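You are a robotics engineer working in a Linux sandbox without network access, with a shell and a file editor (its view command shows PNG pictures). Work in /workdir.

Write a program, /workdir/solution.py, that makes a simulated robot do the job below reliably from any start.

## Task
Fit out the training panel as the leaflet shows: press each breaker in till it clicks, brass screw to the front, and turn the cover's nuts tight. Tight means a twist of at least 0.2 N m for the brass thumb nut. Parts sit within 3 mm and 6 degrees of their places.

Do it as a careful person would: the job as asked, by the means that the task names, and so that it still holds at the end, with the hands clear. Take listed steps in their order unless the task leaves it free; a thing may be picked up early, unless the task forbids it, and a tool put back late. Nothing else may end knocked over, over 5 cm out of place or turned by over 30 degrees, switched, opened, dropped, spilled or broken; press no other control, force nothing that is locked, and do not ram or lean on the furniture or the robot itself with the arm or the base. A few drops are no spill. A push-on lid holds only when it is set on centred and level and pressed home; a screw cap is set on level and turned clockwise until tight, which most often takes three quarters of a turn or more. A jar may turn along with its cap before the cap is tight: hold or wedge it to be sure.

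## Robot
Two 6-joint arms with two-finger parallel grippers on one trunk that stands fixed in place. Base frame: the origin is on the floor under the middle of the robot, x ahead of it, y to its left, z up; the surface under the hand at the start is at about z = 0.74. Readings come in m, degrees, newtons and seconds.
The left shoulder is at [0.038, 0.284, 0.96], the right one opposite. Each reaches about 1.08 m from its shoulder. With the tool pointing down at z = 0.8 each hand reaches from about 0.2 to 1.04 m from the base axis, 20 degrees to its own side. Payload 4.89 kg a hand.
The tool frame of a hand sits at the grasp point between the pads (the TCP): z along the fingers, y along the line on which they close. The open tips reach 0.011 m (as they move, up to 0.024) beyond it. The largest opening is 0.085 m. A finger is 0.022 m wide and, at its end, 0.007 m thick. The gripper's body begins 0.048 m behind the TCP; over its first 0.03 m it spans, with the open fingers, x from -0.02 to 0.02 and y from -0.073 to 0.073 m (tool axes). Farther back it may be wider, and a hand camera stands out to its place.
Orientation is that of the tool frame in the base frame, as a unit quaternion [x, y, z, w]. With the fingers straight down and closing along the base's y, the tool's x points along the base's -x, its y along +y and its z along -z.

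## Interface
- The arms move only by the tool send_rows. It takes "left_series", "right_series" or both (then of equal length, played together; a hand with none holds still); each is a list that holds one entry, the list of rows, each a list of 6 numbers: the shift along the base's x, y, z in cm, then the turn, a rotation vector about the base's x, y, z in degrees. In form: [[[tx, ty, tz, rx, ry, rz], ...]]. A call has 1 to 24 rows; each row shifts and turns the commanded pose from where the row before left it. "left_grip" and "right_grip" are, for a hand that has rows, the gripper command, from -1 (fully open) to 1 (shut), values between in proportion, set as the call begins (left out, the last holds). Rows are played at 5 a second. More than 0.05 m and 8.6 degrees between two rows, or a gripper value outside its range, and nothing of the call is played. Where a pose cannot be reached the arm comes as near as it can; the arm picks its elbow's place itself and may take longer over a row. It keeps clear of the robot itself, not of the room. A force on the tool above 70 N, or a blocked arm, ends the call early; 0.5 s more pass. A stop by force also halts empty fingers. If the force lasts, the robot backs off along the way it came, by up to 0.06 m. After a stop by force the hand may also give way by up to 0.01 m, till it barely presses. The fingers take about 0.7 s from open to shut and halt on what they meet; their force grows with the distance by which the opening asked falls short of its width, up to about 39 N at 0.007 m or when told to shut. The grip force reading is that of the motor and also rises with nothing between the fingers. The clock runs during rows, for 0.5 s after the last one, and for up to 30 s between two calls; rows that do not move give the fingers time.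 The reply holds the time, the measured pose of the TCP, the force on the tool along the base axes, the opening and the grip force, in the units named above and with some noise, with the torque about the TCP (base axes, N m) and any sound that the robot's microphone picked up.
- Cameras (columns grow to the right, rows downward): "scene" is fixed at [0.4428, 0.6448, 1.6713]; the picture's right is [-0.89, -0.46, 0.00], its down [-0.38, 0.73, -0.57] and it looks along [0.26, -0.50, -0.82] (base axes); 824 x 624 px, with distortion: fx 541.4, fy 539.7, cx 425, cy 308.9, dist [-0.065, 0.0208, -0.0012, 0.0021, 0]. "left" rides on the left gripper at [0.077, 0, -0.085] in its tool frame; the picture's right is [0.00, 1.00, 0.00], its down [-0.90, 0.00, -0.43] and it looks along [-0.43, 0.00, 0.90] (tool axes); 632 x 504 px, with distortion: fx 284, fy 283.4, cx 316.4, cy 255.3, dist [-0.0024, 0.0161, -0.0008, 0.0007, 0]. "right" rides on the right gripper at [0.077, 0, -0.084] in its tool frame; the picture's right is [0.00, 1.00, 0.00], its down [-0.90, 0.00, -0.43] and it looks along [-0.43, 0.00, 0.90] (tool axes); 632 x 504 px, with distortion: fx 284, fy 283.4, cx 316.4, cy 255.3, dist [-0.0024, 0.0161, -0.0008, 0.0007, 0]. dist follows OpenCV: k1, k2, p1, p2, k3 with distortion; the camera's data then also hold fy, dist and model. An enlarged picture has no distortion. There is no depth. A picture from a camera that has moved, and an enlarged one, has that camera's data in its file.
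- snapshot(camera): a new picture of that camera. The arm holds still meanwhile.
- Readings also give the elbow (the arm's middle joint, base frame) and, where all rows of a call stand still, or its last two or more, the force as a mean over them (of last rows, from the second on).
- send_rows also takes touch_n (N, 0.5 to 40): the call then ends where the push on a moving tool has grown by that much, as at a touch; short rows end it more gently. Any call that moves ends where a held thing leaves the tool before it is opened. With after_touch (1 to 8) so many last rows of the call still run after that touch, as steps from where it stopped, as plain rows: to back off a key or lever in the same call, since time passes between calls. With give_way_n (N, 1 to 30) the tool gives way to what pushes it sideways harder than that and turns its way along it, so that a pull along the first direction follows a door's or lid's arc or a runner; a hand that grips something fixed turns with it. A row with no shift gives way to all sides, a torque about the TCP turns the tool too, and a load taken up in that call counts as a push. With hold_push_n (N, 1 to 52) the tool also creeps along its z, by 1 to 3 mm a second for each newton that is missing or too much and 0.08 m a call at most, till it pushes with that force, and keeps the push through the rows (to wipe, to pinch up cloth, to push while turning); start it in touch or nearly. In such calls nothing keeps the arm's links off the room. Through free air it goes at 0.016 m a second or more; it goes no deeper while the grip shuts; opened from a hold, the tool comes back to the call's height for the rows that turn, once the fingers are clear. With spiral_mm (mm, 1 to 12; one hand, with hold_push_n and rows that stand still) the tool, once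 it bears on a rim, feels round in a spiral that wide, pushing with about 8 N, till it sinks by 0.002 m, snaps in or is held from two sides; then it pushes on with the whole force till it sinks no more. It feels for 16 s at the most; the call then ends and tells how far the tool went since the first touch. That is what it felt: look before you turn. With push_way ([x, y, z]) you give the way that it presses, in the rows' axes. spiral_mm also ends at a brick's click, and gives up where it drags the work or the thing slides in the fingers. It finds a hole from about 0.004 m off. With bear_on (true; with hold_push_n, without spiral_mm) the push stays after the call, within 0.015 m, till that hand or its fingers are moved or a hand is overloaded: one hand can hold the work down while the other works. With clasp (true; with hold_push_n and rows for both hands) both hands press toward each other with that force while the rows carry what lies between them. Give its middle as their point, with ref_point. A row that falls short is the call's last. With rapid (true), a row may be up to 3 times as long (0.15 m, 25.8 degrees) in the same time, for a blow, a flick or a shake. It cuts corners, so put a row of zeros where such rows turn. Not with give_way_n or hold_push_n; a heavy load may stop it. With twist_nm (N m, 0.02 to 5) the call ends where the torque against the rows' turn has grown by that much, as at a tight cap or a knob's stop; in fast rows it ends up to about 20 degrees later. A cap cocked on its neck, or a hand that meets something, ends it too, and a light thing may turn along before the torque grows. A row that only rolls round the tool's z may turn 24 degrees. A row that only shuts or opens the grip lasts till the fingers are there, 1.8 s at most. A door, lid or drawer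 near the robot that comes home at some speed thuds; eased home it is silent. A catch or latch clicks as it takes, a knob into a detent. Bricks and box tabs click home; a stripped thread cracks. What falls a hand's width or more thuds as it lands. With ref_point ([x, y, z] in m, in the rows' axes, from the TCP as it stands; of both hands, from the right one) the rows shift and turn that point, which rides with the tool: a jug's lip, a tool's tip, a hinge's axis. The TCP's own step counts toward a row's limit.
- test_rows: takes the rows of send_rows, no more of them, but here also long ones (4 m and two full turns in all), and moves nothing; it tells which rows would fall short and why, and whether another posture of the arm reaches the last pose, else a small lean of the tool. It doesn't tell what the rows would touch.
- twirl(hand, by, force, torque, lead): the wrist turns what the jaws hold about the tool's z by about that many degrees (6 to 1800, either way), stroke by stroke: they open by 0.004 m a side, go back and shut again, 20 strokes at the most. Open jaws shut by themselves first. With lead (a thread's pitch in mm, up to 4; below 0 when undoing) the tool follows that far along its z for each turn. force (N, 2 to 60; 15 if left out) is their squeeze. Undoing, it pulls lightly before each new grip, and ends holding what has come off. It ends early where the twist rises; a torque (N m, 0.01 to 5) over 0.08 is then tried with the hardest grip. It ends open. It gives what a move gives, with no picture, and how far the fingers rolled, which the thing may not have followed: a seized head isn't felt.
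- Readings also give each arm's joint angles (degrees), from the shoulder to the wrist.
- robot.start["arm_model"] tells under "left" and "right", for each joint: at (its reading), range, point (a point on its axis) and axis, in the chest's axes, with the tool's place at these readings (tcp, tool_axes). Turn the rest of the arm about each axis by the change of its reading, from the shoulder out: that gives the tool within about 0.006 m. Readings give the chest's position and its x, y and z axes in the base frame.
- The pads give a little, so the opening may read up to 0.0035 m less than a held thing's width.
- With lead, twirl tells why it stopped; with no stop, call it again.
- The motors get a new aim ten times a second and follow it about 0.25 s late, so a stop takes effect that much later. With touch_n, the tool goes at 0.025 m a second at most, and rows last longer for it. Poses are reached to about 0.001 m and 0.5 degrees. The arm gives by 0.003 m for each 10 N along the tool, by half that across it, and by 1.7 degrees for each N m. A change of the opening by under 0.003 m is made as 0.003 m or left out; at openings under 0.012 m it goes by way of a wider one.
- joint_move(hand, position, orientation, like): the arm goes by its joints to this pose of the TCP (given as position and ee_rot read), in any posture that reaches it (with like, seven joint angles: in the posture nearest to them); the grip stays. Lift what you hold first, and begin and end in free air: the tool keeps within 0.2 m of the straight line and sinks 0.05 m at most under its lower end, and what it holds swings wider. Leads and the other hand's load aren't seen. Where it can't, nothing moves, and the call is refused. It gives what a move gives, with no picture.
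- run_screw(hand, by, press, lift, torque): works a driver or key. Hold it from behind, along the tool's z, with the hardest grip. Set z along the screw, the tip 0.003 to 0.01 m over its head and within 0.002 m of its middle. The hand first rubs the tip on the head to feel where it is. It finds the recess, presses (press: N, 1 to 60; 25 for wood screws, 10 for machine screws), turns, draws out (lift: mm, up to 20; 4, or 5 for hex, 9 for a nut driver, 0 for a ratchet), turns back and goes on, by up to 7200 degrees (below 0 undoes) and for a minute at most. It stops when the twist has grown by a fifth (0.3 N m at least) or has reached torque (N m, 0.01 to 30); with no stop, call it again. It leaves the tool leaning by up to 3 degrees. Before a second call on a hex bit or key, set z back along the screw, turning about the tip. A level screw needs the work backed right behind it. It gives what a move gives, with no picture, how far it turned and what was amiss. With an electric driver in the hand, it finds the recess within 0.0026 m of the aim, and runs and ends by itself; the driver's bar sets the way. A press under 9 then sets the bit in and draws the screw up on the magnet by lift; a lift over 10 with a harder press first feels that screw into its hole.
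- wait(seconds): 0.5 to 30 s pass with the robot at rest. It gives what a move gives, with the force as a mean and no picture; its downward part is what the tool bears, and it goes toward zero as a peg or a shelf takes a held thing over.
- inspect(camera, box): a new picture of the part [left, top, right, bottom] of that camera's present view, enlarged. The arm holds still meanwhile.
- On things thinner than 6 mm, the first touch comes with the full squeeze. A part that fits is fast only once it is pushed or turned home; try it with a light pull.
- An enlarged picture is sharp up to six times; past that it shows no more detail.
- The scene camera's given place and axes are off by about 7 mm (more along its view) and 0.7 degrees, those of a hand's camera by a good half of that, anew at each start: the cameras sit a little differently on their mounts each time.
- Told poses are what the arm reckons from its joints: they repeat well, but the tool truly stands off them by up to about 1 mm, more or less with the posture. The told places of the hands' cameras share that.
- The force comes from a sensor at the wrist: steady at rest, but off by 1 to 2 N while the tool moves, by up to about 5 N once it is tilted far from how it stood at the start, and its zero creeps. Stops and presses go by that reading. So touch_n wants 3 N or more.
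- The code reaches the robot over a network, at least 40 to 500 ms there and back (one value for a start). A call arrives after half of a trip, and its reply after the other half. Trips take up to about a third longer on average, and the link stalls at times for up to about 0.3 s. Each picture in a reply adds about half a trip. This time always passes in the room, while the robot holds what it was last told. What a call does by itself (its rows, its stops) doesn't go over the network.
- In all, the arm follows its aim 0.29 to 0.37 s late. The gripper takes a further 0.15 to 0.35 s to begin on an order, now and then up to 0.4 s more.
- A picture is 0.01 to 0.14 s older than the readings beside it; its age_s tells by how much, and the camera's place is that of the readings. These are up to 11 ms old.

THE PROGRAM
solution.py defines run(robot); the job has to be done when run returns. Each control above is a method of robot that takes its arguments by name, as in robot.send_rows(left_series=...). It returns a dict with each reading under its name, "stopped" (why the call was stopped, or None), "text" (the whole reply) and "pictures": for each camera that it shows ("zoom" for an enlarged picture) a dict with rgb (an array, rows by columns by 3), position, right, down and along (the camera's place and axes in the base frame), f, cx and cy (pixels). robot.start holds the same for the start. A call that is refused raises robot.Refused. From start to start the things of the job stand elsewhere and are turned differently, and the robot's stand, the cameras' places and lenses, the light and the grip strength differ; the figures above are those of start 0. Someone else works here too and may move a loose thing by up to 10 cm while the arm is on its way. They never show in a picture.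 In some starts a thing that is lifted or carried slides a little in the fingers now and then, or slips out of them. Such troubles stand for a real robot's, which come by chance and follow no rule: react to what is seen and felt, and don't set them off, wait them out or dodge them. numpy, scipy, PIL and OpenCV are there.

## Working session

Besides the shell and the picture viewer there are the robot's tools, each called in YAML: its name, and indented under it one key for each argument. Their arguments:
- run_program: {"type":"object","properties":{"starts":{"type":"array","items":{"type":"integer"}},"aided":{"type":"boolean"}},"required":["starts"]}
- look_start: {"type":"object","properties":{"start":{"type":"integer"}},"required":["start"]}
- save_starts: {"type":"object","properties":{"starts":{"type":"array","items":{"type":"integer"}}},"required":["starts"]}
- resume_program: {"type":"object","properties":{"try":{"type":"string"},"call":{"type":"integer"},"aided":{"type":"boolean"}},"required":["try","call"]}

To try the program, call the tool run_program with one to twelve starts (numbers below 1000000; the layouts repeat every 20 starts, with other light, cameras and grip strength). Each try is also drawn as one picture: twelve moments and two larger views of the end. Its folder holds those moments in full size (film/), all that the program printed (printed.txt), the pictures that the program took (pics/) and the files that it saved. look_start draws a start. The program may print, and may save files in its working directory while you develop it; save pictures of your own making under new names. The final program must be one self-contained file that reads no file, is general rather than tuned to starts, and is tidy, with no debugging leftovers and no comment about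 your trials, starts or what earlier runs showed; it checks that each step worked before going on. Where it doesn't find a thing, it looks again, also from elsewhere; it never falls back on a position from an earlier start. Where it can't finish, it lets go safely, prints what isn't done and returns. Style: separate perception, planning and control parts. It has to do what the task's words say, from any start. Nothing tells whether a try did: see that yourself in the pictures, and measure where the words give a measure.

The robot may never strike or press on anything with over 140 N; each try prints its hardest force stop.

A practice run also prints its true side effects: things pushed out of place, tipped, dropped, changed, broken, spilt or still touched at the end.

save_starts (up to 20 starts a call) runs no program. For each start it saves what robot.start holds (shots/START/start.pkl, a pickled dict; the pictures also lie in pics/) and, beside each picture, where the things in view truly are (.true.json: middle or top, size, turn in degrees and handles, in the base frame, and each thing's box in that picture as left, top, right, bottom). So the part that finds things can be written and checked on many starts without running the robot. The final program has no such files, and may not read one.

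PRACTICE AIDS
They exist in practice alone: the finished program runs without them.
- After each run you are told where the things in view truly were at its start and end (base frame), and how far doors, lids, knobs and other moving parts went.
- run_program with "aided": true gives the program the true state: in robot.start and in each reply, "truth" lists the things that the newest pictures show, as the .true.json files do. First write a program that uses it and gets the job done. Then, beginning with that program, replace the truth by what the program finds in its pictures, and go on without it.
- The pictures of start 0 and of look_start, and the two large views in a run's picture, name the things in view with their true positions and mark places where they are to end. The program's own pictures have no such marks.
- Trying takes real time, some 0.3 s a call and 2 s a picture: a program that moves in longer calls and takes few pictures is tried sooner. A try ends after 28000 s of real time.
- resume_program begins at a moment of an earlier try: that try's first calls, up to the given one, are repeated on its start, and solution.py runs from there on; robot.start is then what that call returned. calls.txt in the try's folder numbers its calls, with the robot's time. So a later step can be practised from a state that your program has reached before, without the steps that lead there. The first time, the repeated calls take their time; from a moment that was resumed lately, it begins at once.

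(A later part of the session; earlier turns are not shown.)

```bash
cd /workdir && cat src/d_perception.py
```

```text
# =============================================================================
# Perception
# =============================================================================

def ramp(value, start, end):
    return np.clip((value - start) / (end - start), 0, 1)


class Camera:
    """What is learnt about a hand camera: the table's colour in it, and its mounting error."""

    def __init__(self):
        self.table_colour = None
        self.mount = np.eye(4)

    def balance(self, views):
        pixels = np.concatenate([view.rgb[::4, ::4].reshape(-1, 3) for view in views]).astype(np.float32)
        plain = (np.ptp(pixels, axis=1) < 0.35 * pixels.max(1)) & (pixels.mean(1) > 0.6 * np.median(pixels))
        self.table_colour = np.median(pixels[plain], axis=0)


class View:
    """A picture without distortion, its camera's place, and the things that rode with the hand."""

    def __init__(self, picture, camera, blockers=()):
        self.rgb = picture["rgb"]
        self.told = frame_from_axes([picture[k] for k in ("right", "down", "along")], picture["position"])
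        self.focal, self.centre = picture["f"], np.array([picture["cx"], picture["cy"]])
        self.size = np.array(self.rgb.shape[1::-1])
        self.camera, self.blockers = camera, list(blockers)
        self._edge_fields = {}

    @property
    def pose(self):
        return self.told @ self.camera.mount

    @property
    def eye(self):
        return self.pose[:3, 3]

    def project(self, points, pose=None):
        local = carry(inverse(self.pose if pose is None else pose), points)
        return local[..., :2] / np.maximum(local[..., 2:], MM) * self.focal + self.centre

    def pixel_size(self, points):
        return carry(inverse(self.pose), points)[..., 2] / self.focal

    def on_plane(self, pixels, height):
        rays = np.c_[(pixels - self.centre) / self.focal, np.ones(len(pixels))] @ self.pose[:3, :3].T
        return self.eye + rays * ((height - self.eye[2]) / np.minimum(rays[:, 2:], -0.05))

    def shows(self, points, others=(), border=4):
        """Which points lie in the picture with nothing known in front of them."""
        pixels = self.project(points)
        shown = ((pixels > border) & (pixels < self.size - 1 - border)).all(-1)
        for thing in (*self.blockers, *others):
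            back = inverse(thing.pose)
            shown[shown] = ~thing.shape.hides(carry(back, points[shown]), carry(back, self.eye), 0.5 * MM)
        return shown

    @cached_property
    def shade(self):
        """Logarithm of the picture, so that an edge counts alike in light and shadow."""
        return np.log(cv2.GaussianBlur(self.rgb.astype(np.float32), (0, 0), 0.8) + 20)

    @cached_property
    def colours(self):
        """For each of COLOURS, how well each pixel matches it."""
        rgb = cv2.GaussianBlur(self.rgb.astype(np.float32), (0, 0), 1.0)
        hue, saturation, value = cv2.split(cv2.cvtColor(rgb / self.camera.table_colour, cv2.COLOR_RGB2HSV))

        def tinted(middle, half, least):
            off = np.abs((hue - middle + 180) % 360 - 180)
            return ramp(off, half + 8, half) * ramp(saturation, least - 0.12, least) * ramp(value, 0.1, 0.2)

        glare = ramp(value, 1.5, 1.9) + ramp(rgb.max(2), 235, 250)
        pale = ramp(saturation, 0.36, 0.24)
        around = cv2.resize(cv2.medianBlur(self.rgb[::6, ::6].min(2), 25), tuple(self.size)) + 1.0
        maps = dict(red=tinted(0, 10, 0.42), blue=tinted(221, 16, 0.38), green=tinted(118, 36, 0.3),
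                    yellow=tinted(46, 7, 0.58), brass=tinted(42, 10, 0.58) + glare,
                    copper=tinted(22, 8, 0.52) + glare,
                    black=ramp(value, 0.9, 0.6) * ramp(saturation * value, 0.3, 0.18),
                    grey=pale * ramp(value, 0.4, 0.6), white=pale * ramp(rgb.min(2) / around, 1.0, 1.2))
        return np.minimum([maps[colour] for colour in COLOURS], 1)

    @cached_property
    def edges(self):
        """Along thin edges: their strength times the cosine and sine of twice the gradient's angle."""
        dx, dy = (cv2.Sobel(self.shade, -1, *order, scale=1 / 8) for order in ((1, 0), (0, 1)))
        thin = cv2.Canny((dx * 1000).astype(np.int16), (dy * 1000).astype(np.int16), 15, 25, L2gradient=True)
        field = np.dstack([(dx * dx - dy * dy).mean(2), (2 * dx * dy).mean(2)])
        return field * ((thin > 0) / ((dx * dx + dy * dy).mean(2) + 0.025 ** 2))[..., None]

    def edge_field(self, blur):
        """The edges, spread by so many pixels."""
        level = max(0, round(2 * np.log2(blur)))
        if level not in self._edge_fields:
            sigma = 2 ** (level / 2)
            self._edge_fields[level] = cv2.GaussianBlur(self.edges, (0, 0), sigma) * (2.2 * sigma)
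        return self._edge_fields[level]


def likeness(shape, poses, views, slack, others=None):
    """For many poses at once: how well the colours agree, and the edges within `slack` metres.

    With `others` given the poses lie close together, and what hides the first counts for all.
    """
    sums = np.zeros((2, 3, len(poses)))
    middle = carry(poses[0], shape.middle)
    for view in views:
        local = (inverse(view.pose) @ poses).astype(np.float32)
        rotation, place = local[:, :3, :3], local[:, :3, 3:]
        to_eye = -(place * rotation).sum(1) - shape.middle
        line = np.argmax(to_eye @ Shape.SIGHT_LINES.T, axis=1)
        for kind, samples in enumerate((shape.face_samples, shape.edge_samples)):
            x, y, z = (rotation @ samples.points.T + place).transpose(1, 0, 2)
            x, y = x / np.maximum(z, MM), y / np.maximum(z, MM)
            u, v = ((a * view.focal + np.float32(c + 0.5)).astype(int) for a, c in zip((x, y), view.centre))
            shown = (u >= 0) & (v >= 0) & (u < view.size[0]) & (v < view.size[1])
            if others is not None:
                shown &= view.shows(carry(poses[0], samples.points), others)
            pixel = np.where(shown, v * view.size[0] + u, 0)
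            if kind == 0:
                match = view.colours.reshape(len(COLOURS), -1)[samples.detail, pixel]
            else:
                tx, ty, tz = (rotation @ samples.detail.T).transpose(1, 0, 2)
                tx, ty = tx - x * tz, ty - y * tz
                blur = slack * view.focal / np.linalg.norm(middle - view.eye)
                field = view.edge_field(blur).reshape(-1, 2).take(pixel, axis=0)
                match = field[..., 0] * (ty * ty - tx * tx) - field[..., 1] * 2 * tx * ty
                match = np.clip(match / (tx * tx + ty * ty + 0.01), -0.3, 1)
            weight = samples.seen[line]
            sums[kind] += (match * weight * shown).sum(1), (weight * shown).sum(1), weight.sum(1) / len(views)
    least = 0.6 if others is None else 0.1
    return sums[:, 0] / np.maximum(sums[:, 1], least * sums[:, 2] + 0.1)


def merit(colour, edges):
    return (0.2 + 0.8 * colour) * edges


def search(shape, pose, views, doubt, others=(), axes=UPRIGHT):
    """The best pose within about `doubt` (along `axes`), by trying many and narrowing down."""
    rng = np.random.default_rng(0)
    best = pose[None]
    reach = max(doubt[:3].max(), 0.6 * shape.radius * doubt[3:].max())
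    for scale, count in ((1, 1200), (0.4, 500), (0.15, 400)):
        steps = (rng.normal(size=(count, 2, 3)) * doubt.reshape(2, 3) * scale @ axes.T).reshape(-1, 6)
        parents = best[np.arange(count) % len(best)]
        middles = parents[:, :3, :3] @ shape.middle + parents[:, :3, 3]
        poses = np.concatenate([best, nudge(steps, middles) @ parents])
        score = merit(*likeness(shape, poses, views, max(0.5 * reach * scale, 0.6 * MM), others))
        best = poses[np.argsort(-score)[:6]]
    return best[0]


def match_edges(view, points, steps, reach):
    """Across each projected edge, the likeliest edge in the picture within `reach` metres."""
    pixels = view.project(points)
    along = view.project(points + steps) - pixels
    normals = unit(along[:, ::-1] * (-1, 1) + 1e-9)
    radius = max(reach / np.median(view.pixel_size(points)), 1.5)
    offsets = np.arange(-np.ceil(radius) - 1.5, np.ceil(radius) + 1.6, 0.5)
    grid = (pixels[:, None, None] + offsets[:, None, None] * normals[:, None, None]
            + np.linspace(-1, 1, 5)[:, None] * along[:, None, None]).astype(np.float32)
    profile = cv2.remap(view.shade, grid.reshape(len(points), -1, 2), None, cv2.INTER_LINEAR,
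                        borderMode=cv2.BORDER_REPLICATE)
    profile = np.exp(profile).reshape(len(points), len(offsets), 5, 3).mean(2)
    slope = np.linalg.norm(profile[:, 2:] - profile[:, :-2], axis=2)
    before, here, after = slope[:, :-2], slope[:, 1:-1], slope[:, 2:]
    contrast = here / profile[:, 2:-2].mean(2)
    strength = np.where((here > before) & (here >= after), contrast ** 2 / (contrast ** 2 + 0.04 ** 2), 0)
    rows, k = np.arange(len(points)), np.argmax(strength * np.exp(-(offsets[2:-2] / radius) ** 2), axis=1)
    a, b, c = before[rows, k], here[rows, k], after[rows, k]
    offset = offsets[2:-2][k] + np.clip(0.25 * (a - c) / np.minimum(a - 2 * b + c, -1e-9), -0.25, 0.25)
    return pixels + offset[:, None] * normals, normals, strength[rows, k]


# `merit` (0 to 1) tells how well model and pictures agree, `share` how much of the model they show.
Sighting = namedtuple("Sighting", "pose merit share")


def fit(shape, pose, views, doubt, others=(), axes=UPRIGHT, expected=None):
    """Draws the model's edges onto those of the pictures, staying near the expected pose."""
    expected = pose if expected is None else expected
    stiffness = np.kron(np.eye(2), axes.T) / doubt[:, None]
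    visible, share = [], 0.0
    for view in views:
        points, steps = shape.edges(carry(inverse(pose), view.eye))
        shown = view.shows(carry(pose, points), others)
        if shown.sum() > 5:
            visible.append((view, points[shown], steps[shown]))
            share = max(share, shown.mean())
    if not visible:
        return Sighting(pose, 0.0, 0.0)
    for reach in np.array([3, 2, 1.5, 1, 1, 0.8, 0.8]) * MM:
        pivot = carry(pose, shape.middle)
        rows = []
        for view, points, steps in visible:
            points = carry(pose, points)
            found, normals, strength = match_edges(view, points, steps @ pose[:3, :3].T, reach)
            pixels, size = view.project(points), view.pixel_size(points)
            across = np.c_[normals, -((pixels - view.centre) * normals).sum(1) / view.focal]
            across = across @ view.pose[:3, :3].T
            miss = ((found - pixels) * normals).sum(1) * size
            rows.append(np.c_[across, np.cross(points - pivot, across), miss, strength, size])
        rows = np.concatenate(rows)
        jacobian, (miss, strength, size) = rows[:, :6], rows[:, 6:].T
        home = np.r_[carry(expected, shape.middle) - pivot, turn_vector(expected[:3, :3] @ pose[:3, :3].T)]
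        noise, step = np.maximum(reach / 3, 0.5 * size), np.zeros(6)
        for _ in range(4):
            weight = strength / (noise ** 2 + (miss - jacobian @ step) ** 2) * min(1, 60 / len(miss))
            step = np.linalg.solve((jacobian.T * weight) @ jacobian + stiffness.T @ stiffness,
                                   (jacobian.T * weight) @ miss + stiffness.T @ stiffness @ home)
        pose = nudge(step, pivot) @ pose
    axis = np.concatenate([np.abs(steps).argmax(1) for _, _, steps in visible])
    agreeing = strength * (np.abs(miss) < np.maximum(0.6 * MM, size))
    support = np.average(agreeing, weights=np.bincount(axis)[axis] ** -0.5)
    colour = likeness(shape, pose[None], views, MM, others)[0, 0]
    return Sighting(pose, merit(colour, support), share)


def locate(shape, pose, views, doubt, others=(), axes=UPRIGHT, margin=0.02):
    """Measures a thing that is known to within `doubt`; a pose farther off has to be better by `margin`."""
    near = fit(shape, pose, views, doubt, others, axes)
    far = fit(shape, search(shape, pose, views, doubt, others, axes), views, doubt, others, axes, pose)
    return far if far.merit > near.merit + margin else near


class Table:
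    """The table top: its height, its outline, and where it was seen to be bare."""

    CELL, CORNER, CELLS = 5 * MM, np.array([0.15, -0.8]), (320, 220)

    def __init__(self, views, height):
        self.height = height
        cells = np.indices(self.CELLS[::-1]).transpose(1, 2, 0)
        points = np.dstack([self.CORNER + cells * self.CELL, np.full(cells.shape[:2], height)])
        votes = np.zeros(cells.shape[:2])
        for view in views:
            bright = view.rgb.mean(2) > 0.68 * view.camera.table_colour.mean()
            plain = cv2.blur(np.linalg.norm(view.edges, axis=2), (9, 9)) < 0.06
            bare = (view.colours[COLOURS.index("grey")] > 0.8) & bright & plain
            votes += cv2.remap(2 * np.float32(bare) - 1, np.float32(view.project(points)), None, cv2.INTER_NEAREST)
        bare = cv2.morphologyEx(np.uint8(votes > 0), cv2.MORPH_OPEN, np.ones((5, 5)))
        _, labels, stats, _ = cv2.connectedComponentsWithStats(bare)
        areas = stats[:, cv2.CC_STAT_AREA] * (np.arange(len(stats)) > 0)
        bare = np.uint8(areas[labels] > 0.1 * areas.max())
        self.top = cv2.fillConvexPoly(np.zeros_like(bare), cv2.convexHull(cv2.findNonZero(bare)), 1)
        self.room = cv2.distanceTransform(np.pad(bare, 1), cv2.DIST_L2, 3)[1:-1, 1:-1] * self.CELL

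    def _cells(self, points):
        cells = np.round((points[..., :2] - self.CORNER) / self.CELL).astype(int)
        return tuple(np.clip(cells, 0, np.array(self.top.shape) - 1).T)

    def carries(self, points):
        return self.top[self._cells(points)] > 0

    def room_at(self, points):
        """Radius of the bare patch round each point."""
        return self.room[self._cells(points)]


def coarse_steps(shape):
    """Spacing in metres and degrees of the poses that are tried when a thing may be anywhere."""
    step = 2.5 * MM + 0.04 * shape.radius
    return step, np.degrees(1.7 * step / shape.radius)


# Where to look for a thing: resting at about `level`, its middle at points that `allows` accepts.
Region = namedtuple("Region", "level allows")


def candidates(part, view, region, others):
    """The likeliest poses of a part in one picture, with their merits."""
    shape, found = part.shape, []
    step, angle = coarse_steps(shape)
    pixel = (view.eye[2] - region.level) / view.focal
    stride = max(1, round(step / pixel))
    key = cv2.blur(view.colours[COLOURS.index(part.key)], (2 * stride + 1,) * 2)
    busy = cv2.blur(np.linalg.norm(view.edges, axis=2), (int(0.08 / pixel),) * 2)
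    pixels = np.argwhere(((key > 0.3) & (busy > 0.012))[::stride, ::stride])[:, ::-1] * stride
    for rest in part.rests:
        seeds = view.on_plane(pixels, region.level + np.ptp(shape.corners @ rest[2]) / 2)
        seeds = seeds[region.allows(seeds)]
        seeds = seeds[view.shows(seeds, others)]
        rotations = np.array([turn(EZ, yaw) @ rest for yaw in np.arange(*part.yaws, angle)])
        for batch in np.array_split(seeds, 1 + len(seeds) * len(rotations) // 4000):
            if len(batch):
                poses = frame(rotations, batch[:, None] - rotations @ shape.middle).reshape(-1, 4, 4)
                score = merit(*likeness(shape, poses, [view], 0.6 * step))
                found += [(score[k], poses[k]) for k in np.argsort(-score)[:100]]
    return found


def distinct(part, ranked, count):
    """The best candidates as things, without near repeats."""
    poses = np.array([pose for _, pose in sorted(ranked, key=lambda candidate: -candidate[0])]).reshape(-1, 4, 4)
    things = []
    while len(poses) and len(things) < count:
        things.append(Thing(part, poses[0]))
        middles = poses[:, :3, :3] @ part.shape.middle + poses[:, :3, 3]
        apart = np.linalg.norm(middles - middles[0], axis=1) > 0.3 * part.shape.radius
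        turned = (poses[:, :3, :3] * poses[0, :3, :3]).sum((1, 2)) < 1 + 2 * np.cos(np.radians(30))
        poses = poses[apart | turned]
    return things


def best_views(views, point, count=3):
    """The views that show a point nearest to their middle."""
    off = [np.abs(view.project(point) / view.size - 0.5).max() for view in views]
    return [views[k] for k in np.argsort(off)[:count] if off[k] < 0.55]


def screw_lead(thing, views, others):
    """How much more a breaker's front shoulder varies in colour than its back one (a logarithm); 0 if hidden."""
    patch = MM * np.array(list(itertools.product(np.arange(-7, 7.1), np.arange(-5, 5.1), [1])))
    spots = np.concatenate([solid.middle + patch for solid in thing.shape.solids if solid.colour == "brass"])
    leads = []
    for view in views:
        shoulders = [carry(thing.pose, spots * (1, end, 1)) for end in SIDES]
        shoulders = [points[view.shows(points, [thing, *others])] for points in shoulders]
        if min(map(len, shoulders)) > 0.6 * len(spots):
            pixels = (np.round(view.project(points)).astype(int).T for points in shoulders)
            front, back = (view.shade[v, u].std(0).max() + 0.01 for u, v in pixels)
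            leads.append(np.log(front / back))
    return np.mean(leads) if leads else 0.0


def measure_loose(thing, views, doubt, others):
    """Measures a loose thing: which end is its front, and whether it lies flat."""
    shape = thing.shape
    found = locate(shape, thing.pose, views, doubt, others)
    if thing.part.how == "press":
        reverse = fit(shape, found.pose @ frame(turn(EZ, 180)), views, doubt, others)
        lead = screw_lead(Thing(thing.part, found.pose), views, others)
        found = reverse if reverse.merit - found.merit > 0.3 * lead else found
    up = max((rest[2] for rest in thing.part.rests), key=lambda up: up @ found.pose[2, :3])
    levelling = np.cross(found.pose[:3, :3] @ up, EZ)
    flat = nudge(np.r_[0, 0, 0, levelling], carry(found.pose, shape.middle)) @ found.pose
    flat = fit(shape, flat, views, doubt * (1, 1, 1, 0.01, 0.01, 1), others)
    return flat if flat.merit > found.merit - 0.04 else found


def detect(part, count, views, regions, others, doubted=()):
    """Up to `count` things of one kind that lie apart from the other things, each with its worth.

    Places where a close look has found nothing (`doubted`) are worth less.
    """
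    shape, others, found, measured = part.shape, list(others), [], []
    step, angle = coarse_steps(shape)
    doubt = spread([0.6 * step / MM, 0.6 * step / MM, 4], np.array([0.3, 0.3, 0.5]) * angle)
    ranked = [pair for view in views for region in regions for pair in candidates(part, view, region, others)]
    waiting = distinct(part, ranked, 80)

    def best_with(batch):
        for thing in batch:
            waiting.remove(thing)
            near = best_views(views, thing.middle)
            thing.pose, worth, share = fit(shape, search(shape, thing.pose, near, doubt, others), near, doubt, others)
            doubts = sum(other.part is part and other.encloses(thing.middle, 0) for other in doubted)
            measured.append((thing, worth * min(1, share / 0.65) - 0.15 * doubts))
        measured[:] = [pair for pair in measured if pair[0].clearance(others, 0) > -4 * MM]
        return max(measured, key=lambda pair: pair[1], default=(None, 0))

    for _ in range(count):
        thing, worth = best_with(waiting[:max(2, 8 - len(measured) // 2)])
        while waiting and worth < 0.5:
            thing, worth = best_with(waiting[:4])
        if thing is None:
            break
        thing, worth = best_with([rival for rival in waiting if thing.encloses(rival.middle, 0)][:6])
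        thing.pose = measure_loose(thing, best_views(views, thing.middle), doubt / 2, others).pose
        found.append((thing, worth))
        others.append(thing)
        waiting[:] = [other for other in waiting if not thing.encloses(other.middle, 8 * MM)]
        measured[:] = [pair for pair in measured if not thing.encloses(pair[0].middle, 8 * MM)]
    return found


def calibrate(panel, views):
    """Finds the cameras' mounting errors from views of the panel; gives the panel's pose and the misfit."""
    cameras = list({view.camera: None for view in views})
    points = panel.shape.edge_rows[::12, 0]
    pose, doubt = panel.pose, spread(5, 1.2)
    for _ in range(2):
        targets = []
        for view in views:
            sighting = locate(panel.shape, pose, [view], doubt)
            if sighting.merit > 0.3:
                shown = points[view.shows(carry(sighting.pose, points))]
                targets.append((view, shown, view.project(carry(sighting.pose, shown))))

        def unpack(x):
            mounts = nudge(x[4:].reshape(-1, 6) * spread(4, 0.5))
            return nudge(np.r_[x[:3] * 0.01, 0, 0, x[3] * 0.03], panel.middle) @ panel.pose, dict(zip(cameras, mounts))

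        def misfit(x):
            pose, mounts = unpack(x)
            rows = [(view.project(carry(pose, shown), view.told @ mounts[view.camera]) - pixels).ravel()
                    for view, shown, pixels in targets]
            return np.concatenate(rows + [3 * x])

        solution = least_squares(misfit, np.zeros(4 + 6 * len(cameras)), loss="soft_l1")
        pose, mounts = unpack(solution.x)
        for camera in cameras:
            camera.mount = mounts[camera]
        doubt = spread(1.5, 0.4)
    return pose, np.sqrt(np.mean(solution.fun ** 2)), len(targets)


def read_order(view, leaflet):
    """The breaker for each slot, as the leaflet's view from above shows; None if it is unclear."""
    patch = np.array(list(itertools.product((-1.5, 0, 1.5), (39.5, 41, 42.5), (0,))))
    points = carry(leaflet.pose, MM * np.array([patch + (134.2 + 10.25 * k, 0, 0) for k in SLOTS]))
    if not view.shows(points.reshape(-1, 3)).all():
        return None
    u, v = np.round(view.project(points)).astype(int).transpose(2, 0, 1)
    match = np.array([view.colours[COLOURS.index(part.key), v, u].mean(1) for part in BREAKERS]).T
    ranked = np.sort(match, axis=1)
    return [BREAKERS[k] for k in match.argmax(1)] if (ranked[:, -1] - ranked[:, -2] > 0.3).all() else None
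```

```bash
cd /workdir && cat src/a_geometry.py src/b_shape.py src/c_models.py
```

```text
"""Fits out the training panel: bars, breakers, cover and thumb nuts, as the leaflet shows.

Geometry and models   the things of the job, the gripper, and how each is held
Perception            finds and measures these models in the hand cameras' pictures
Planning              arm kinematics, clearance, routes, and the choice of grasps
Control               the arms' moves, the checked steps, and the job as a whole
"""
import itertools
from collections import namedtuple
from functools import cached_property, lru_cache

import cv2
import numpy as np
from scipy.optimize import least_squares, linear_sum_assignment
from scipy.spatial.transform import Rotation

MM = 0.001
EX, EY, EZ = np.eye(3)


# =============================================================================
# Geometry
# =============================================================================

def turn(axis, degrees):
    """Rotation matrix about a unit axis."""
    return cv2.Rodrigues(np.asarray(axis, float) * np.radians(degrees))[0]


def turn_vector(matrix):
    """Rotation vector of a matrix, in radians."""
    return Rotation.from_matrix(matrix).as_rotvec()


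def frame(rotation=np.eye(3), place=(0, 0, 0)):
    """A pose as a 4 x 4 matrix; stacks of rotations and places give a stack of poses."""
    pose = np.zeros(np.broadcast_shapes(np.shape(rotation)[:-2], np.shape(place)[:-1]) + (4, 4))
    pose[..., :3, :3], pose[..., :3, 3], pose[..., 3, 3] = rotation, place, 1
    return pose


def frame_from_axes(axes, place):
    return frame(Rotation.from_matrix(np.array(axes, float).T).as_matrix(), place)


def inverse(pose):
    return frame(pose[:3, :3].T, -pose[:3, :3].T @ pose[:3, 3])


def carry(pose, points):
    """Points given in the frame `pose`, expressed in its parent frame."""
    return np.asarray(points) @ pose[:3, :3].T + pose[:3, 3]


def shifted(pose, shift):
    return frame(pose[:3, :3], pose[:3, 3] + shift)


def nudge(step, pivot=np.zeros(3)):
    """The motion of a shift (step[:3]) and a turn about a pivot (step[3:], radians)."""
    rotation = Rotation.from_rotvec(step[..., 3:]).as_matrix()
    return frame(rotation, pivot - (rotation @ pivot[..., None])[..., 0] + step[..., :3])


def gap(a, b):
    """Distance (m) and angle (degrees) between two poses."""
    angle = np.degrees(np.linalg.norm(turn_vector(a[:3, :3] @ b[:3, :3].T)))
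    return np.linalg.norm(a[:3, 3] - b[:3, 3]), angle


def yaw_of(pose):
    return np.degrees(np.arctan2(pose[1, 0], pose[0, 0]))


def tilt_of(pose):
    return np.degrees(np.arccos(np.clip(pose[2, 2], -1, 1)))


def unit(vectors):
    return vectors / np.linalg.norm(vectors, axis=-1, keepdims=True)


def spread(shifts_mm, turns_degrees):
    """How far a pose may be off, along and about three axes."""
    return np.r_[np.ones(3) * shifts_mm * MM, np.radians(np.ones(3) * turns_degrees)]


def pointing_down(yaw, lean=0.0):
    """Tool orientation. At yaw 0 the camera is on the robot's side; a lean lowers it."""
    return turn(EZ, yaw) @ turn(EY, 180 - lean)


def directions(count):
    """Unit vectors spread evenly over the sphere."""
    k = np.arange(count) + 0.5
    z, angle = 1 - 2 * k / count, np.pi * (1 + 5 ** 0.5) * k
    return np.c_[np.sqrt(1 - z * z) * np.cos(angle), np.sqrt(1 - z * z) * np.sin(angle), z]


class Solid(namedtuple("Solid", "middle half colour round")):
    """A box, or the upright cylinder inside it. A flat one is a mark on a face."""

    def moved(self, shift):
        return self._replace(middle=self.middle + shift)

    def edge_rows(self, spacing):
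        """Rows of: a point on an edge, a half step along it, and two directions across it."""
        middle, half = self.middle, self.half
        if self.round:
            count = max(8, int(2 * np.pi * half[0] / spacing))
            for k, z in itertools.product(range(count), {-half[2], half[2]}):
                out = turn(EZ, 360 * k / count) @ EX
                yield middle + half[0] * out + z * EZ, np.cross(EZ, out) * 0.1 * half[0], out, EZ
            return
        for order in ((0, 1, 2), (1, 2, 0), (2, 0, 1)):
            (along, u, v), (length, du, dv) = np.eye(3)[list(order)], half[list(order)]
            count = int(round(2 * length / spacing))
            for k, a, b in itertools.product(range(count), {-du, du}, {-dv, dv}):
                point = middle + along * length * ((2 * k + 1) / count - 1) + a * u + b * v
                yield point, along * 0.7 * length / count, u, v

    def face_rows(self, spacing, rng):
        """Rows of: a random point just outside a face, and the face's normal."""
        areas = np.roll(self.half, 1) * np.roll(self.half, 2)
        count = int(8 * areas.sum() / spacing ** 2) + 8
        normals = np.eye(3)[rng.choice(3, count, p=areas / areas.sum())] * rng.choice(SIDES, (count, 1))
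        points = np.where(normals, normals, rng.uniform(-0.8, 0.8, (count, 3)))
        if self.round:
            points[:, :2] = unit(points[:, :2]) * np.abs(points[:, :2]).max(1, keepdims=True)
            normals = np.where(normals[:, 2:], normals, points * (1, 1, 0))
        return np.stack([self.middle + points * (self.half + 0.05 * MM), normals], 1)


def span(middle, half):
    return middle - half, middle + half


def box(x, y, z, colour, round_=False):
    """A solid from its ranges in mm."""
    low, high = np.array([x, y, z], float).T * MM
    return Solid((low + high) / 2, np.abs(high - low) / 2, colour, round_)


def cylinder(x, y, radius, z, colour):
    return box(span(x, radius), span(y, radius), z, colour, True)


# `detail` is a colour or an edge's direction; `seen` tells, per line of sight, how much each point counts.
Samples = namedtuple("Samples", "points detail seen")


class Shape:
    """A rigid thing made of solids, with sample points on its edges and faces."""

    SIGHT_LINES = directions(240)
    SAMPLE_COUNT = 110

    def __init__(self, solids, spacing=4 * MM):
        self.solids = solids
        self.spacing = spacing
        bodies = [solid for solid in solids if solid.half[2] > 0]
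        self.middles, self.halves, self.colours, self.rounds = map(np.array, zip(*bodies))
        self.low = (self.middles - self.halves).min(0)
        self.high = (self.middles + self.halves).max(0)
        self.middle = (self.low + self.high) / 2
        self.radius = np.linalg.norm(self.high - self.low) / 2
        self.corners = np.array(list(itertools.product(*zip(self.low, self.high))))

    def distances(self, points):
        """Signed distance from each point to each solid."""
        offset = np.abs(points[:, None] - self.middles)
        over = offset - self.halves
        radial = np.hypot(offset[..., 0], offset[..., 1]) - self.halves[:, 0]
        over[:, self.rounds, 0] = radial[:, self.rounds]
        over[:, self.rounds, 1] = -1.0
        return np.linalg.norm(np.maximum(over, 0), axis=2) + np.minimum(over.max(2), 0)

    def hides(self, points, eye, margin=-0.2 * MM):
        """Which points have a solid between them and the eye (both in this shape's frame)."""
        start = points[:, None] - self.middles
        way = (eye - points)[:, None]
        way = np.where(np.abs(way) < 1e-9, 1e-9, way)
        halves = self.halves + margin
        first, second = (-halves - start) / way, (halves - start) / way
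        enter, leave = np.minimum(first, second).max(2), np.maximum(first, second).min(2)
        a = (way[..., :2] ** 2).sum(2)
        b = (start[..., :2] * way[..., :2]).sum(2)
        square = b * b - a * ((start[..., :2] ** 2).sum(2) - halves[:, 0] ** 2)
        root = np.sqrt(np.maximum(square, 0))
        enter = np.where(self.rounds, np.maximum(enter, (-b - root) / a), enter)
        leave = np.where(self.rounds, np.minimum(leave, (-b + root) / a), leave)
        return (np.minimum(leave, 1) > np.maximum(enter, 0) + 1e-9).any(1)

    def _colour_at(self, points):
        distance = self.distances(points)
        return np.where(distance.min(1) < 0, self.colours[distance.argmin(1)], "")

    @cached_property
    def edge_rows(self):
        """Points on all edges that show, each with a half step along its edge."""
        rows = []
        for solid in (solid for solid in self.solids if solid.colour != "text"):
            found = np.array(list(solid.edge_rows(self.spacing))).reshape(-1, 4, 3)
            if solid.half[2] > 0:
                point, _, u, v = found.transpose(1, 0, 2)
                around = np.array([self._colour_at(point + 0.1 * MM * (a * u + b * v))
                                   for a, b in itertools.product((1, -1), repeat=2)])
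                filled = (around != "").sum(0)
                flush = (filled == 2) & ((around == solid.colour).sum(0) == 2)
                found = found[(filled < 4) & ~flush]
            rows.append(found[:, :2])
        return np.concatenate(rows)

    def edges(self, eye):
        """The edge points that the eye sees, outlines of cylinders included."""
        rows = [self.edge_rows]
        for middle, half in zip(self.middles[self.rounds], self.halves[self.rounds]):
            to_eye = (eye - middle) * (1, 1, 0)
            cosine = half[0] / max(np.linalg.norm(to_eye), 1e-6)
            count = int(round(2 * half[2] / self.spacing))
            if cosine < 0.5 and count:
                heights = half[2] * ((2 * np.arange(count) + 1) / count - 1)
                steps = np.tile(EZ * 0.7 * half[2] / count, (count, 1))
                for sign in (1, -1):
                    out = turn(EZ, sign * np.degrees(np.arccos(cosine))) @ unit(to_eye)
                    rows.append(np.stack([middle + half[0] * out + np.outer(heights, EZ), steps], 1))
        rows = np.concatenate(rows)
        rows = rows[~self.hides(rows[:, 0], eye)]
        return rows[:, 0], rows[:, 1]

    def _samples(self, points, detail, groups, normals=None):
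        """A few of the points, small groups well represented, and how much each shows from where."""
        _, group, sizes = np.unique(groups, return_inverse=True, return_counts=True)
        chance = sizes[group] ** -0.5 * (1 if normals is None else 1 + 2 * (normals[:, 2] > 0.5))
        kept = np.random.default_rng(0).choice(len(points), min(self.SAMPLE_COUNT, len(points)),
                                               replace=False, p=chance / chance.sum())
        seen = np.array([~self.hides(points[kept], self.middle + line, -0.01 * MM) for line in self.SIGHT_LINES])
        if normals is not None:
            seen = seen * np.maximum(self.SIGHT_LINES @ normals[kept].T, 0)
        return Samples(points[kept].astype(np.float32), detail[kept], seen.astype(np.float32))

    @cached_property
    def edge_samples(self):
        points, steps = self.edge_rows.transpose(1, 0, 2)
        return self._samples(points, unit(steps).astype(np.float32), np.abs(steps).argmax(1))

    @cached_property
    def face_samples(self):
        rng = np.random.default_rng(0)
        rows, colours = np.zeros((0, 2, 3)), np.zeros(0, int)
        for solid in self.solids:
            marked = (np.abs(rows[:, 0] - solid.middle) < solid.half + 0.1 * MM).all(1) & (solid.half[2] == 0)
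            new = solid.face_rows(self.spacing / 2, rng)
            new = new[(self.distances(new[:, 0]).min(1) > 0) & (solid.colour in COLOURS)]
            new = new if solid.half[2] else new[new[:, 1, 2] > 0]
            rows = np.r_[rows[~marked], new]
            colours = np.r_[colours[~marked], [COLOURS.index(solid.colour) for _ in new]].astype(int)
        return self._samples(rows[:, 0], colours, colours, rows[:, 1])


# =============================================================================
# Models (sizes in mm; a thing's origin is the middle of its underside)
# =============================================================================

COLOURS = ("red", "blue", "yellow", "green", "brass", "copper", "black", "grey", "white")
SIDES = (1, -1)
TABLE_HEIGHT = 0.74
SLOT_PITCH = 28
SLOTS = (-3, -2, -1, 1, 2, 3, 4, 5)
UPRIGHT = np.eye(3)
ON_SIDE = [turn(EY, 90), turn(EY, -90)]
ON_END = [turn(EX, 90), turn(EX, -90)]
UPSIDE_DOWN = turn(EX, 180)
LEAFLET_LEAN = turn(EX, 60.3)

# The pads close along `axis` on `width` and reach down to `height`; from the side they go `sink` past the middle.
Grip = namedtuple("Grip", "axis width height sink", defaults=(0,))

# `key` is the colour near the middle, `rests` the ways it can lie, `yaws` the range of turns to try.
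# It is fitted with the first of its grips, and `how` names the way it goes home.
Part = namedtuple("Part", "name shape key rests yaws grips how", defaults=((), None))


def panel_solids():
    solids = [box(span(0, 166), span(0, 80), (0, 8), "grey"),
              box(span(0, 157), span(0, 38.6), (8, 9.5), "black")]
    for side in SIDES:
        solids += [box(span(0, 166), span(78.5 * side, 1.5), (8, 13.5), "grey"),
                   box(span(164.5 * side, 1.5), span(0, 80), (8, 13.5), "grey"),
                   box(span(0, 157), span(40.3 * side, 1.7), (8, 21), "black"),
                   cylinder(0, 62 * side, 7, (8, 55), "metal"),
                   cylinder(0, 62 * side, 3, (55, 71), "metal")]
        solids += [cylinder(156 * end, 70 * side, 4, (8, 55), "grey") for end in SIDES]
    solids += [box(span(SLOT_PITCH * (k + 0.5), 1.1), span(0, 38.6), (9.5, 20), "black")
               for k in range(-6, 6) if k != -5]
    solids += [cylinder(x, y, 3, (8, 18), "metal") for x, y in ((-132, 62), (-32, 62), (40, -62), (124, -62))]
    solids += [box(span(SLOT_PITCH * k, 5), span(17, 13), (9.5, 9.5), "copper") for k in (-5, -4, *SLOTS)]
    return solids + [box((-145, -19.5), span(-60, 7), (8, 8), "yellow")]


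def leaflet_solids():
    solids = [box(span(0, 210), (0, 297), (-2, 0), "grey"),
              box((74, 194.5), (16.5, 73.5), (0, 0), "plate")]
    solids += [cylinder(134.2, y, 4.5, (0, 0), "brass") for y in (22.4, 67.6)]
    solids += [box(span(134.2 + 10.25 * k, 4.2), span(44.6, 7.6), (0, 0), "printed") for k in SLOTS]
    solids += [box(span(x, 0.6), (7.5, 267), (0, 0), "line") for x in (-201, -67.2, 67.2, 201)]
    return solids + [box(span(0, 201), span(y, 0.6), (0, 0), "line") for y in (7.5, 93.7, 180.7, 267)]


def breaker(name, colour, half, toggle_half, toggle_colour, screws):
    solids = [box(span(0, half), span(0, 38), (0, 22), "black"),
              box(span(0, half), span(0, 38), (22, 45), colour),
              box(span(0, half - 0.7), span(0, 21), (45, 61), colour),
              box(span(0, toggle_half), (4.5, 12), (61, 68), toggle_colour),
              box(span(0, half - 3), (-17, -2), (61, 61), "text")]
    solids += [cylinder(x, -30, 4.65, (45, 45), "brass") for x in screws]
    grips = [Grip(EY, 42, 48), Grip(EY, 76, 20), Grip(EX, 2 * half, 28)]
    return Part(name, Shape(solids, 3 * MM), colour, [UPRIGHT] + ON_SIDE + ON_END, (0, 360), grips, "press")


def bar(name, key, colour, strip_colour, half):
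    solids = [box(span(0, half), span(0, 8), (0, 10), colour),
              box(span(0, half - 15), span(0, 7.9), (10, 15), colour),
              box(span(0, half - 17), span(0, 5), (15, 25), strip_colour)]
    solids += [cylinder((half - 7) * end, 0, 3.4, (10, 10), "black") for end in SIDES]
    solids += [cylinder((half - 22.7) * k / 3, 0, 3, (25, 25), "metal") for k in range(-3, 4)]
    grips = [Grip(EY, 10, 16.5), Grip(EX, 2 * (half - 17), 16, 1.5)]
    return Part(name, Shape(solids, 3 * MM), key, [UPRIGHT] + ON_END, (0, 180), grips, "lay")


def cover():
    solids = [box(span(0, 164), span(50.25 * side, 27.75), (0, 3), "grey") for side in SIDES]
    solids += [box(x, span(0, 22.5), (0, 3), "grey") for x in ((-164, -154.5), span(0, 13.5), (154.5, 164))]
    solids += [box(span(0, 7.5), span(0, 17), (3, 33), "black")]
    solids += [cylinder(0, 62 * side, 3.5, (3, 3), "hole") for side in SIDES]
    return Part("cover", Shape(solids, 6 * MM), "black", [UPRIGHT], (0, 180), [Grip(EY, 34, 12)], "lay")


def nut():
    solids = [cylinder(0, 0, 8.7, (0, 8), "brass"), cylinder(0, 0, 12.8, (8, 21), "brass"),
              cylinder(0, 0, 3.1, (21, 21), "hole")]
    rests = [UPRIGHT, UPSIDE_DOWN] + [turn(EZ, yaw) @ ON_SIDE[0] for yaw in range(0, 360, 20)]
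    return Part("thumb nut", Shape(solids, 2 * MM), "brass", rests, (0, 1), [Grip(EY, 26, 8.5), Grip(EY, 26, 3)], "screw")


PANEL = Part("panel", Shape(panel_solids(), 6 * MM), "black", [UPRIGHT], (0, 360))
LEAFLET = Part("leaflet", Shape(leaflet_solids(), 8 * MM), "grey", [LEAFLET_LEAN], (-150, -30))
MAIN = breaker("main breaker", "black", 26.5, 20, "white", (-13, 13))
BREAKERS = [breaker(f"{colour} breaker", colour, 12.5, 6, "black", (0,)) for colour in COLOURS[:3]]
NEUTRAL_BAR = bar("neutral bar", "white", "grey", "white", 57)
GROUND_BAR = bar("ground bar", "green", "green", "metal", 49)
COVER = cover()
NUT = nut()
STOCK = [(COVER, 1), *zip(BREAKERS, (3, 3, 2)), (MAIN, 1), (GROUND_BAR, 1), (NUT, 2), (NEUTRAL_BAR, 1)]


def fingertip(opening):
    """How far the finger tips reach beyond the TCP at this opening (both in mm)."""
    return np.sqrt(57.5 ** 2 - (opening / 2 - 5.7) ** 2) - 33.3


@lru_cache(maxsize=None)
def hand(opening):
    """Fingers, gripper body and wrist in the tool frame, for an opening in mm."""
    half, tip = opening / 2, fingertip(opening)
    solids = [box(span(0, 20), span(0, max(half + 31, 60)), (-78, -48), "black"),
              cylinder(0, 0, 43, (-180, -78), "black")]
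    for side in SIDES:
        for x, y, z in ((11, 7.5, (tip - 38, tip)), (8, 13, (tip - 38, tip - 7)),
                        (14, 22, (tip - 46, tip - 36)), (20, 31, (-48, tip - 42))):
            solids.append(box(span(0, x), (side * half, side * (half + y)), z, "black"))
    return Part("hand", Shape(solids), None, [], ())


CAMERA_HOUSING = Part("camera", Shape([box((40, 105), span(0, 25), (-120, -68), "black")], 8 * MM), None, [], ())


class Thing:
    """A model and where it is."""

    def __init__(self, part, pose):
        self.part, self.shape, self.pose = part, part.shape, pose

    @property
    def middle(self):
        return carry(self.pose, self.shape.middle)

    @property
    def bottom(self):
        return carry(self.pose, self.shape.edge_rows[:, 0])[:, 2].min()

    def encloses(self, points, margin):
        local = carry(inverse(self.pose), points)
        return ((local > self.shape.low - margin) & (local < self.shape.high + margin)).all(-1)

    def distance_to(self, points, enough):
        """Least distance to the points, negative inside, and at most `enough`."""
        near = points[self.encloses(points, enough)]
        return self.shape.distances(carry(inverse(self.pose), near)).min(initial=enough) if len(near) else enough

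    def clearance(self, others, enough):
        """Least distance to the other things, negative where they overlap, and at most `enough`."""
        for other in others:
            if np.linalg.norm(self.middle - other.middle) < self.shape.radius + other.shape.radius + enough:
                for a, b in ((self, other), (other, self)):
                    enough = min(enough, a.distance_to(carry(b.pose, b.shape.edge_rows[:, 0]), max(enough, 0)))
        return enough


# A place on the panel (m, in its frame) and the part that belongs there.
Seat = namedtuple("Seat", "part place")


def job_steps(order):
    """The leaflet's steps, each a list of seats that may be filled in any order."""
    def seat(part, *place):
        return Seat(part, tuple(MM * np.array(place)))

    breakers = [seat(part, SLOT_PITCH * k, 0, 9.5) for part, k in zip(order, SLOTS)]
    return [[seat(NEUTRAL_BAR, -82, 62, 8), seat(GROUND_BAR, 82, -62, 8)], [seat(MAIN, -126, 0, 9.5)],
            breakers[:3], breakers[3:], [seat(COVER, 0, 0, 55.2)], [seat(NUT, 0, 62 * side, 58.2) for side in SIDES]]


def fitted_panel(seats):
    """The panel with these seats filled."""
    solids = [solid.moved(seat.place) for seat in seats for solid in seat.part.shape.solids]
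    return PANEL._replace(shape=Shape(PANEL.shape.solids + solids, PANEL.shape.spacing))
```

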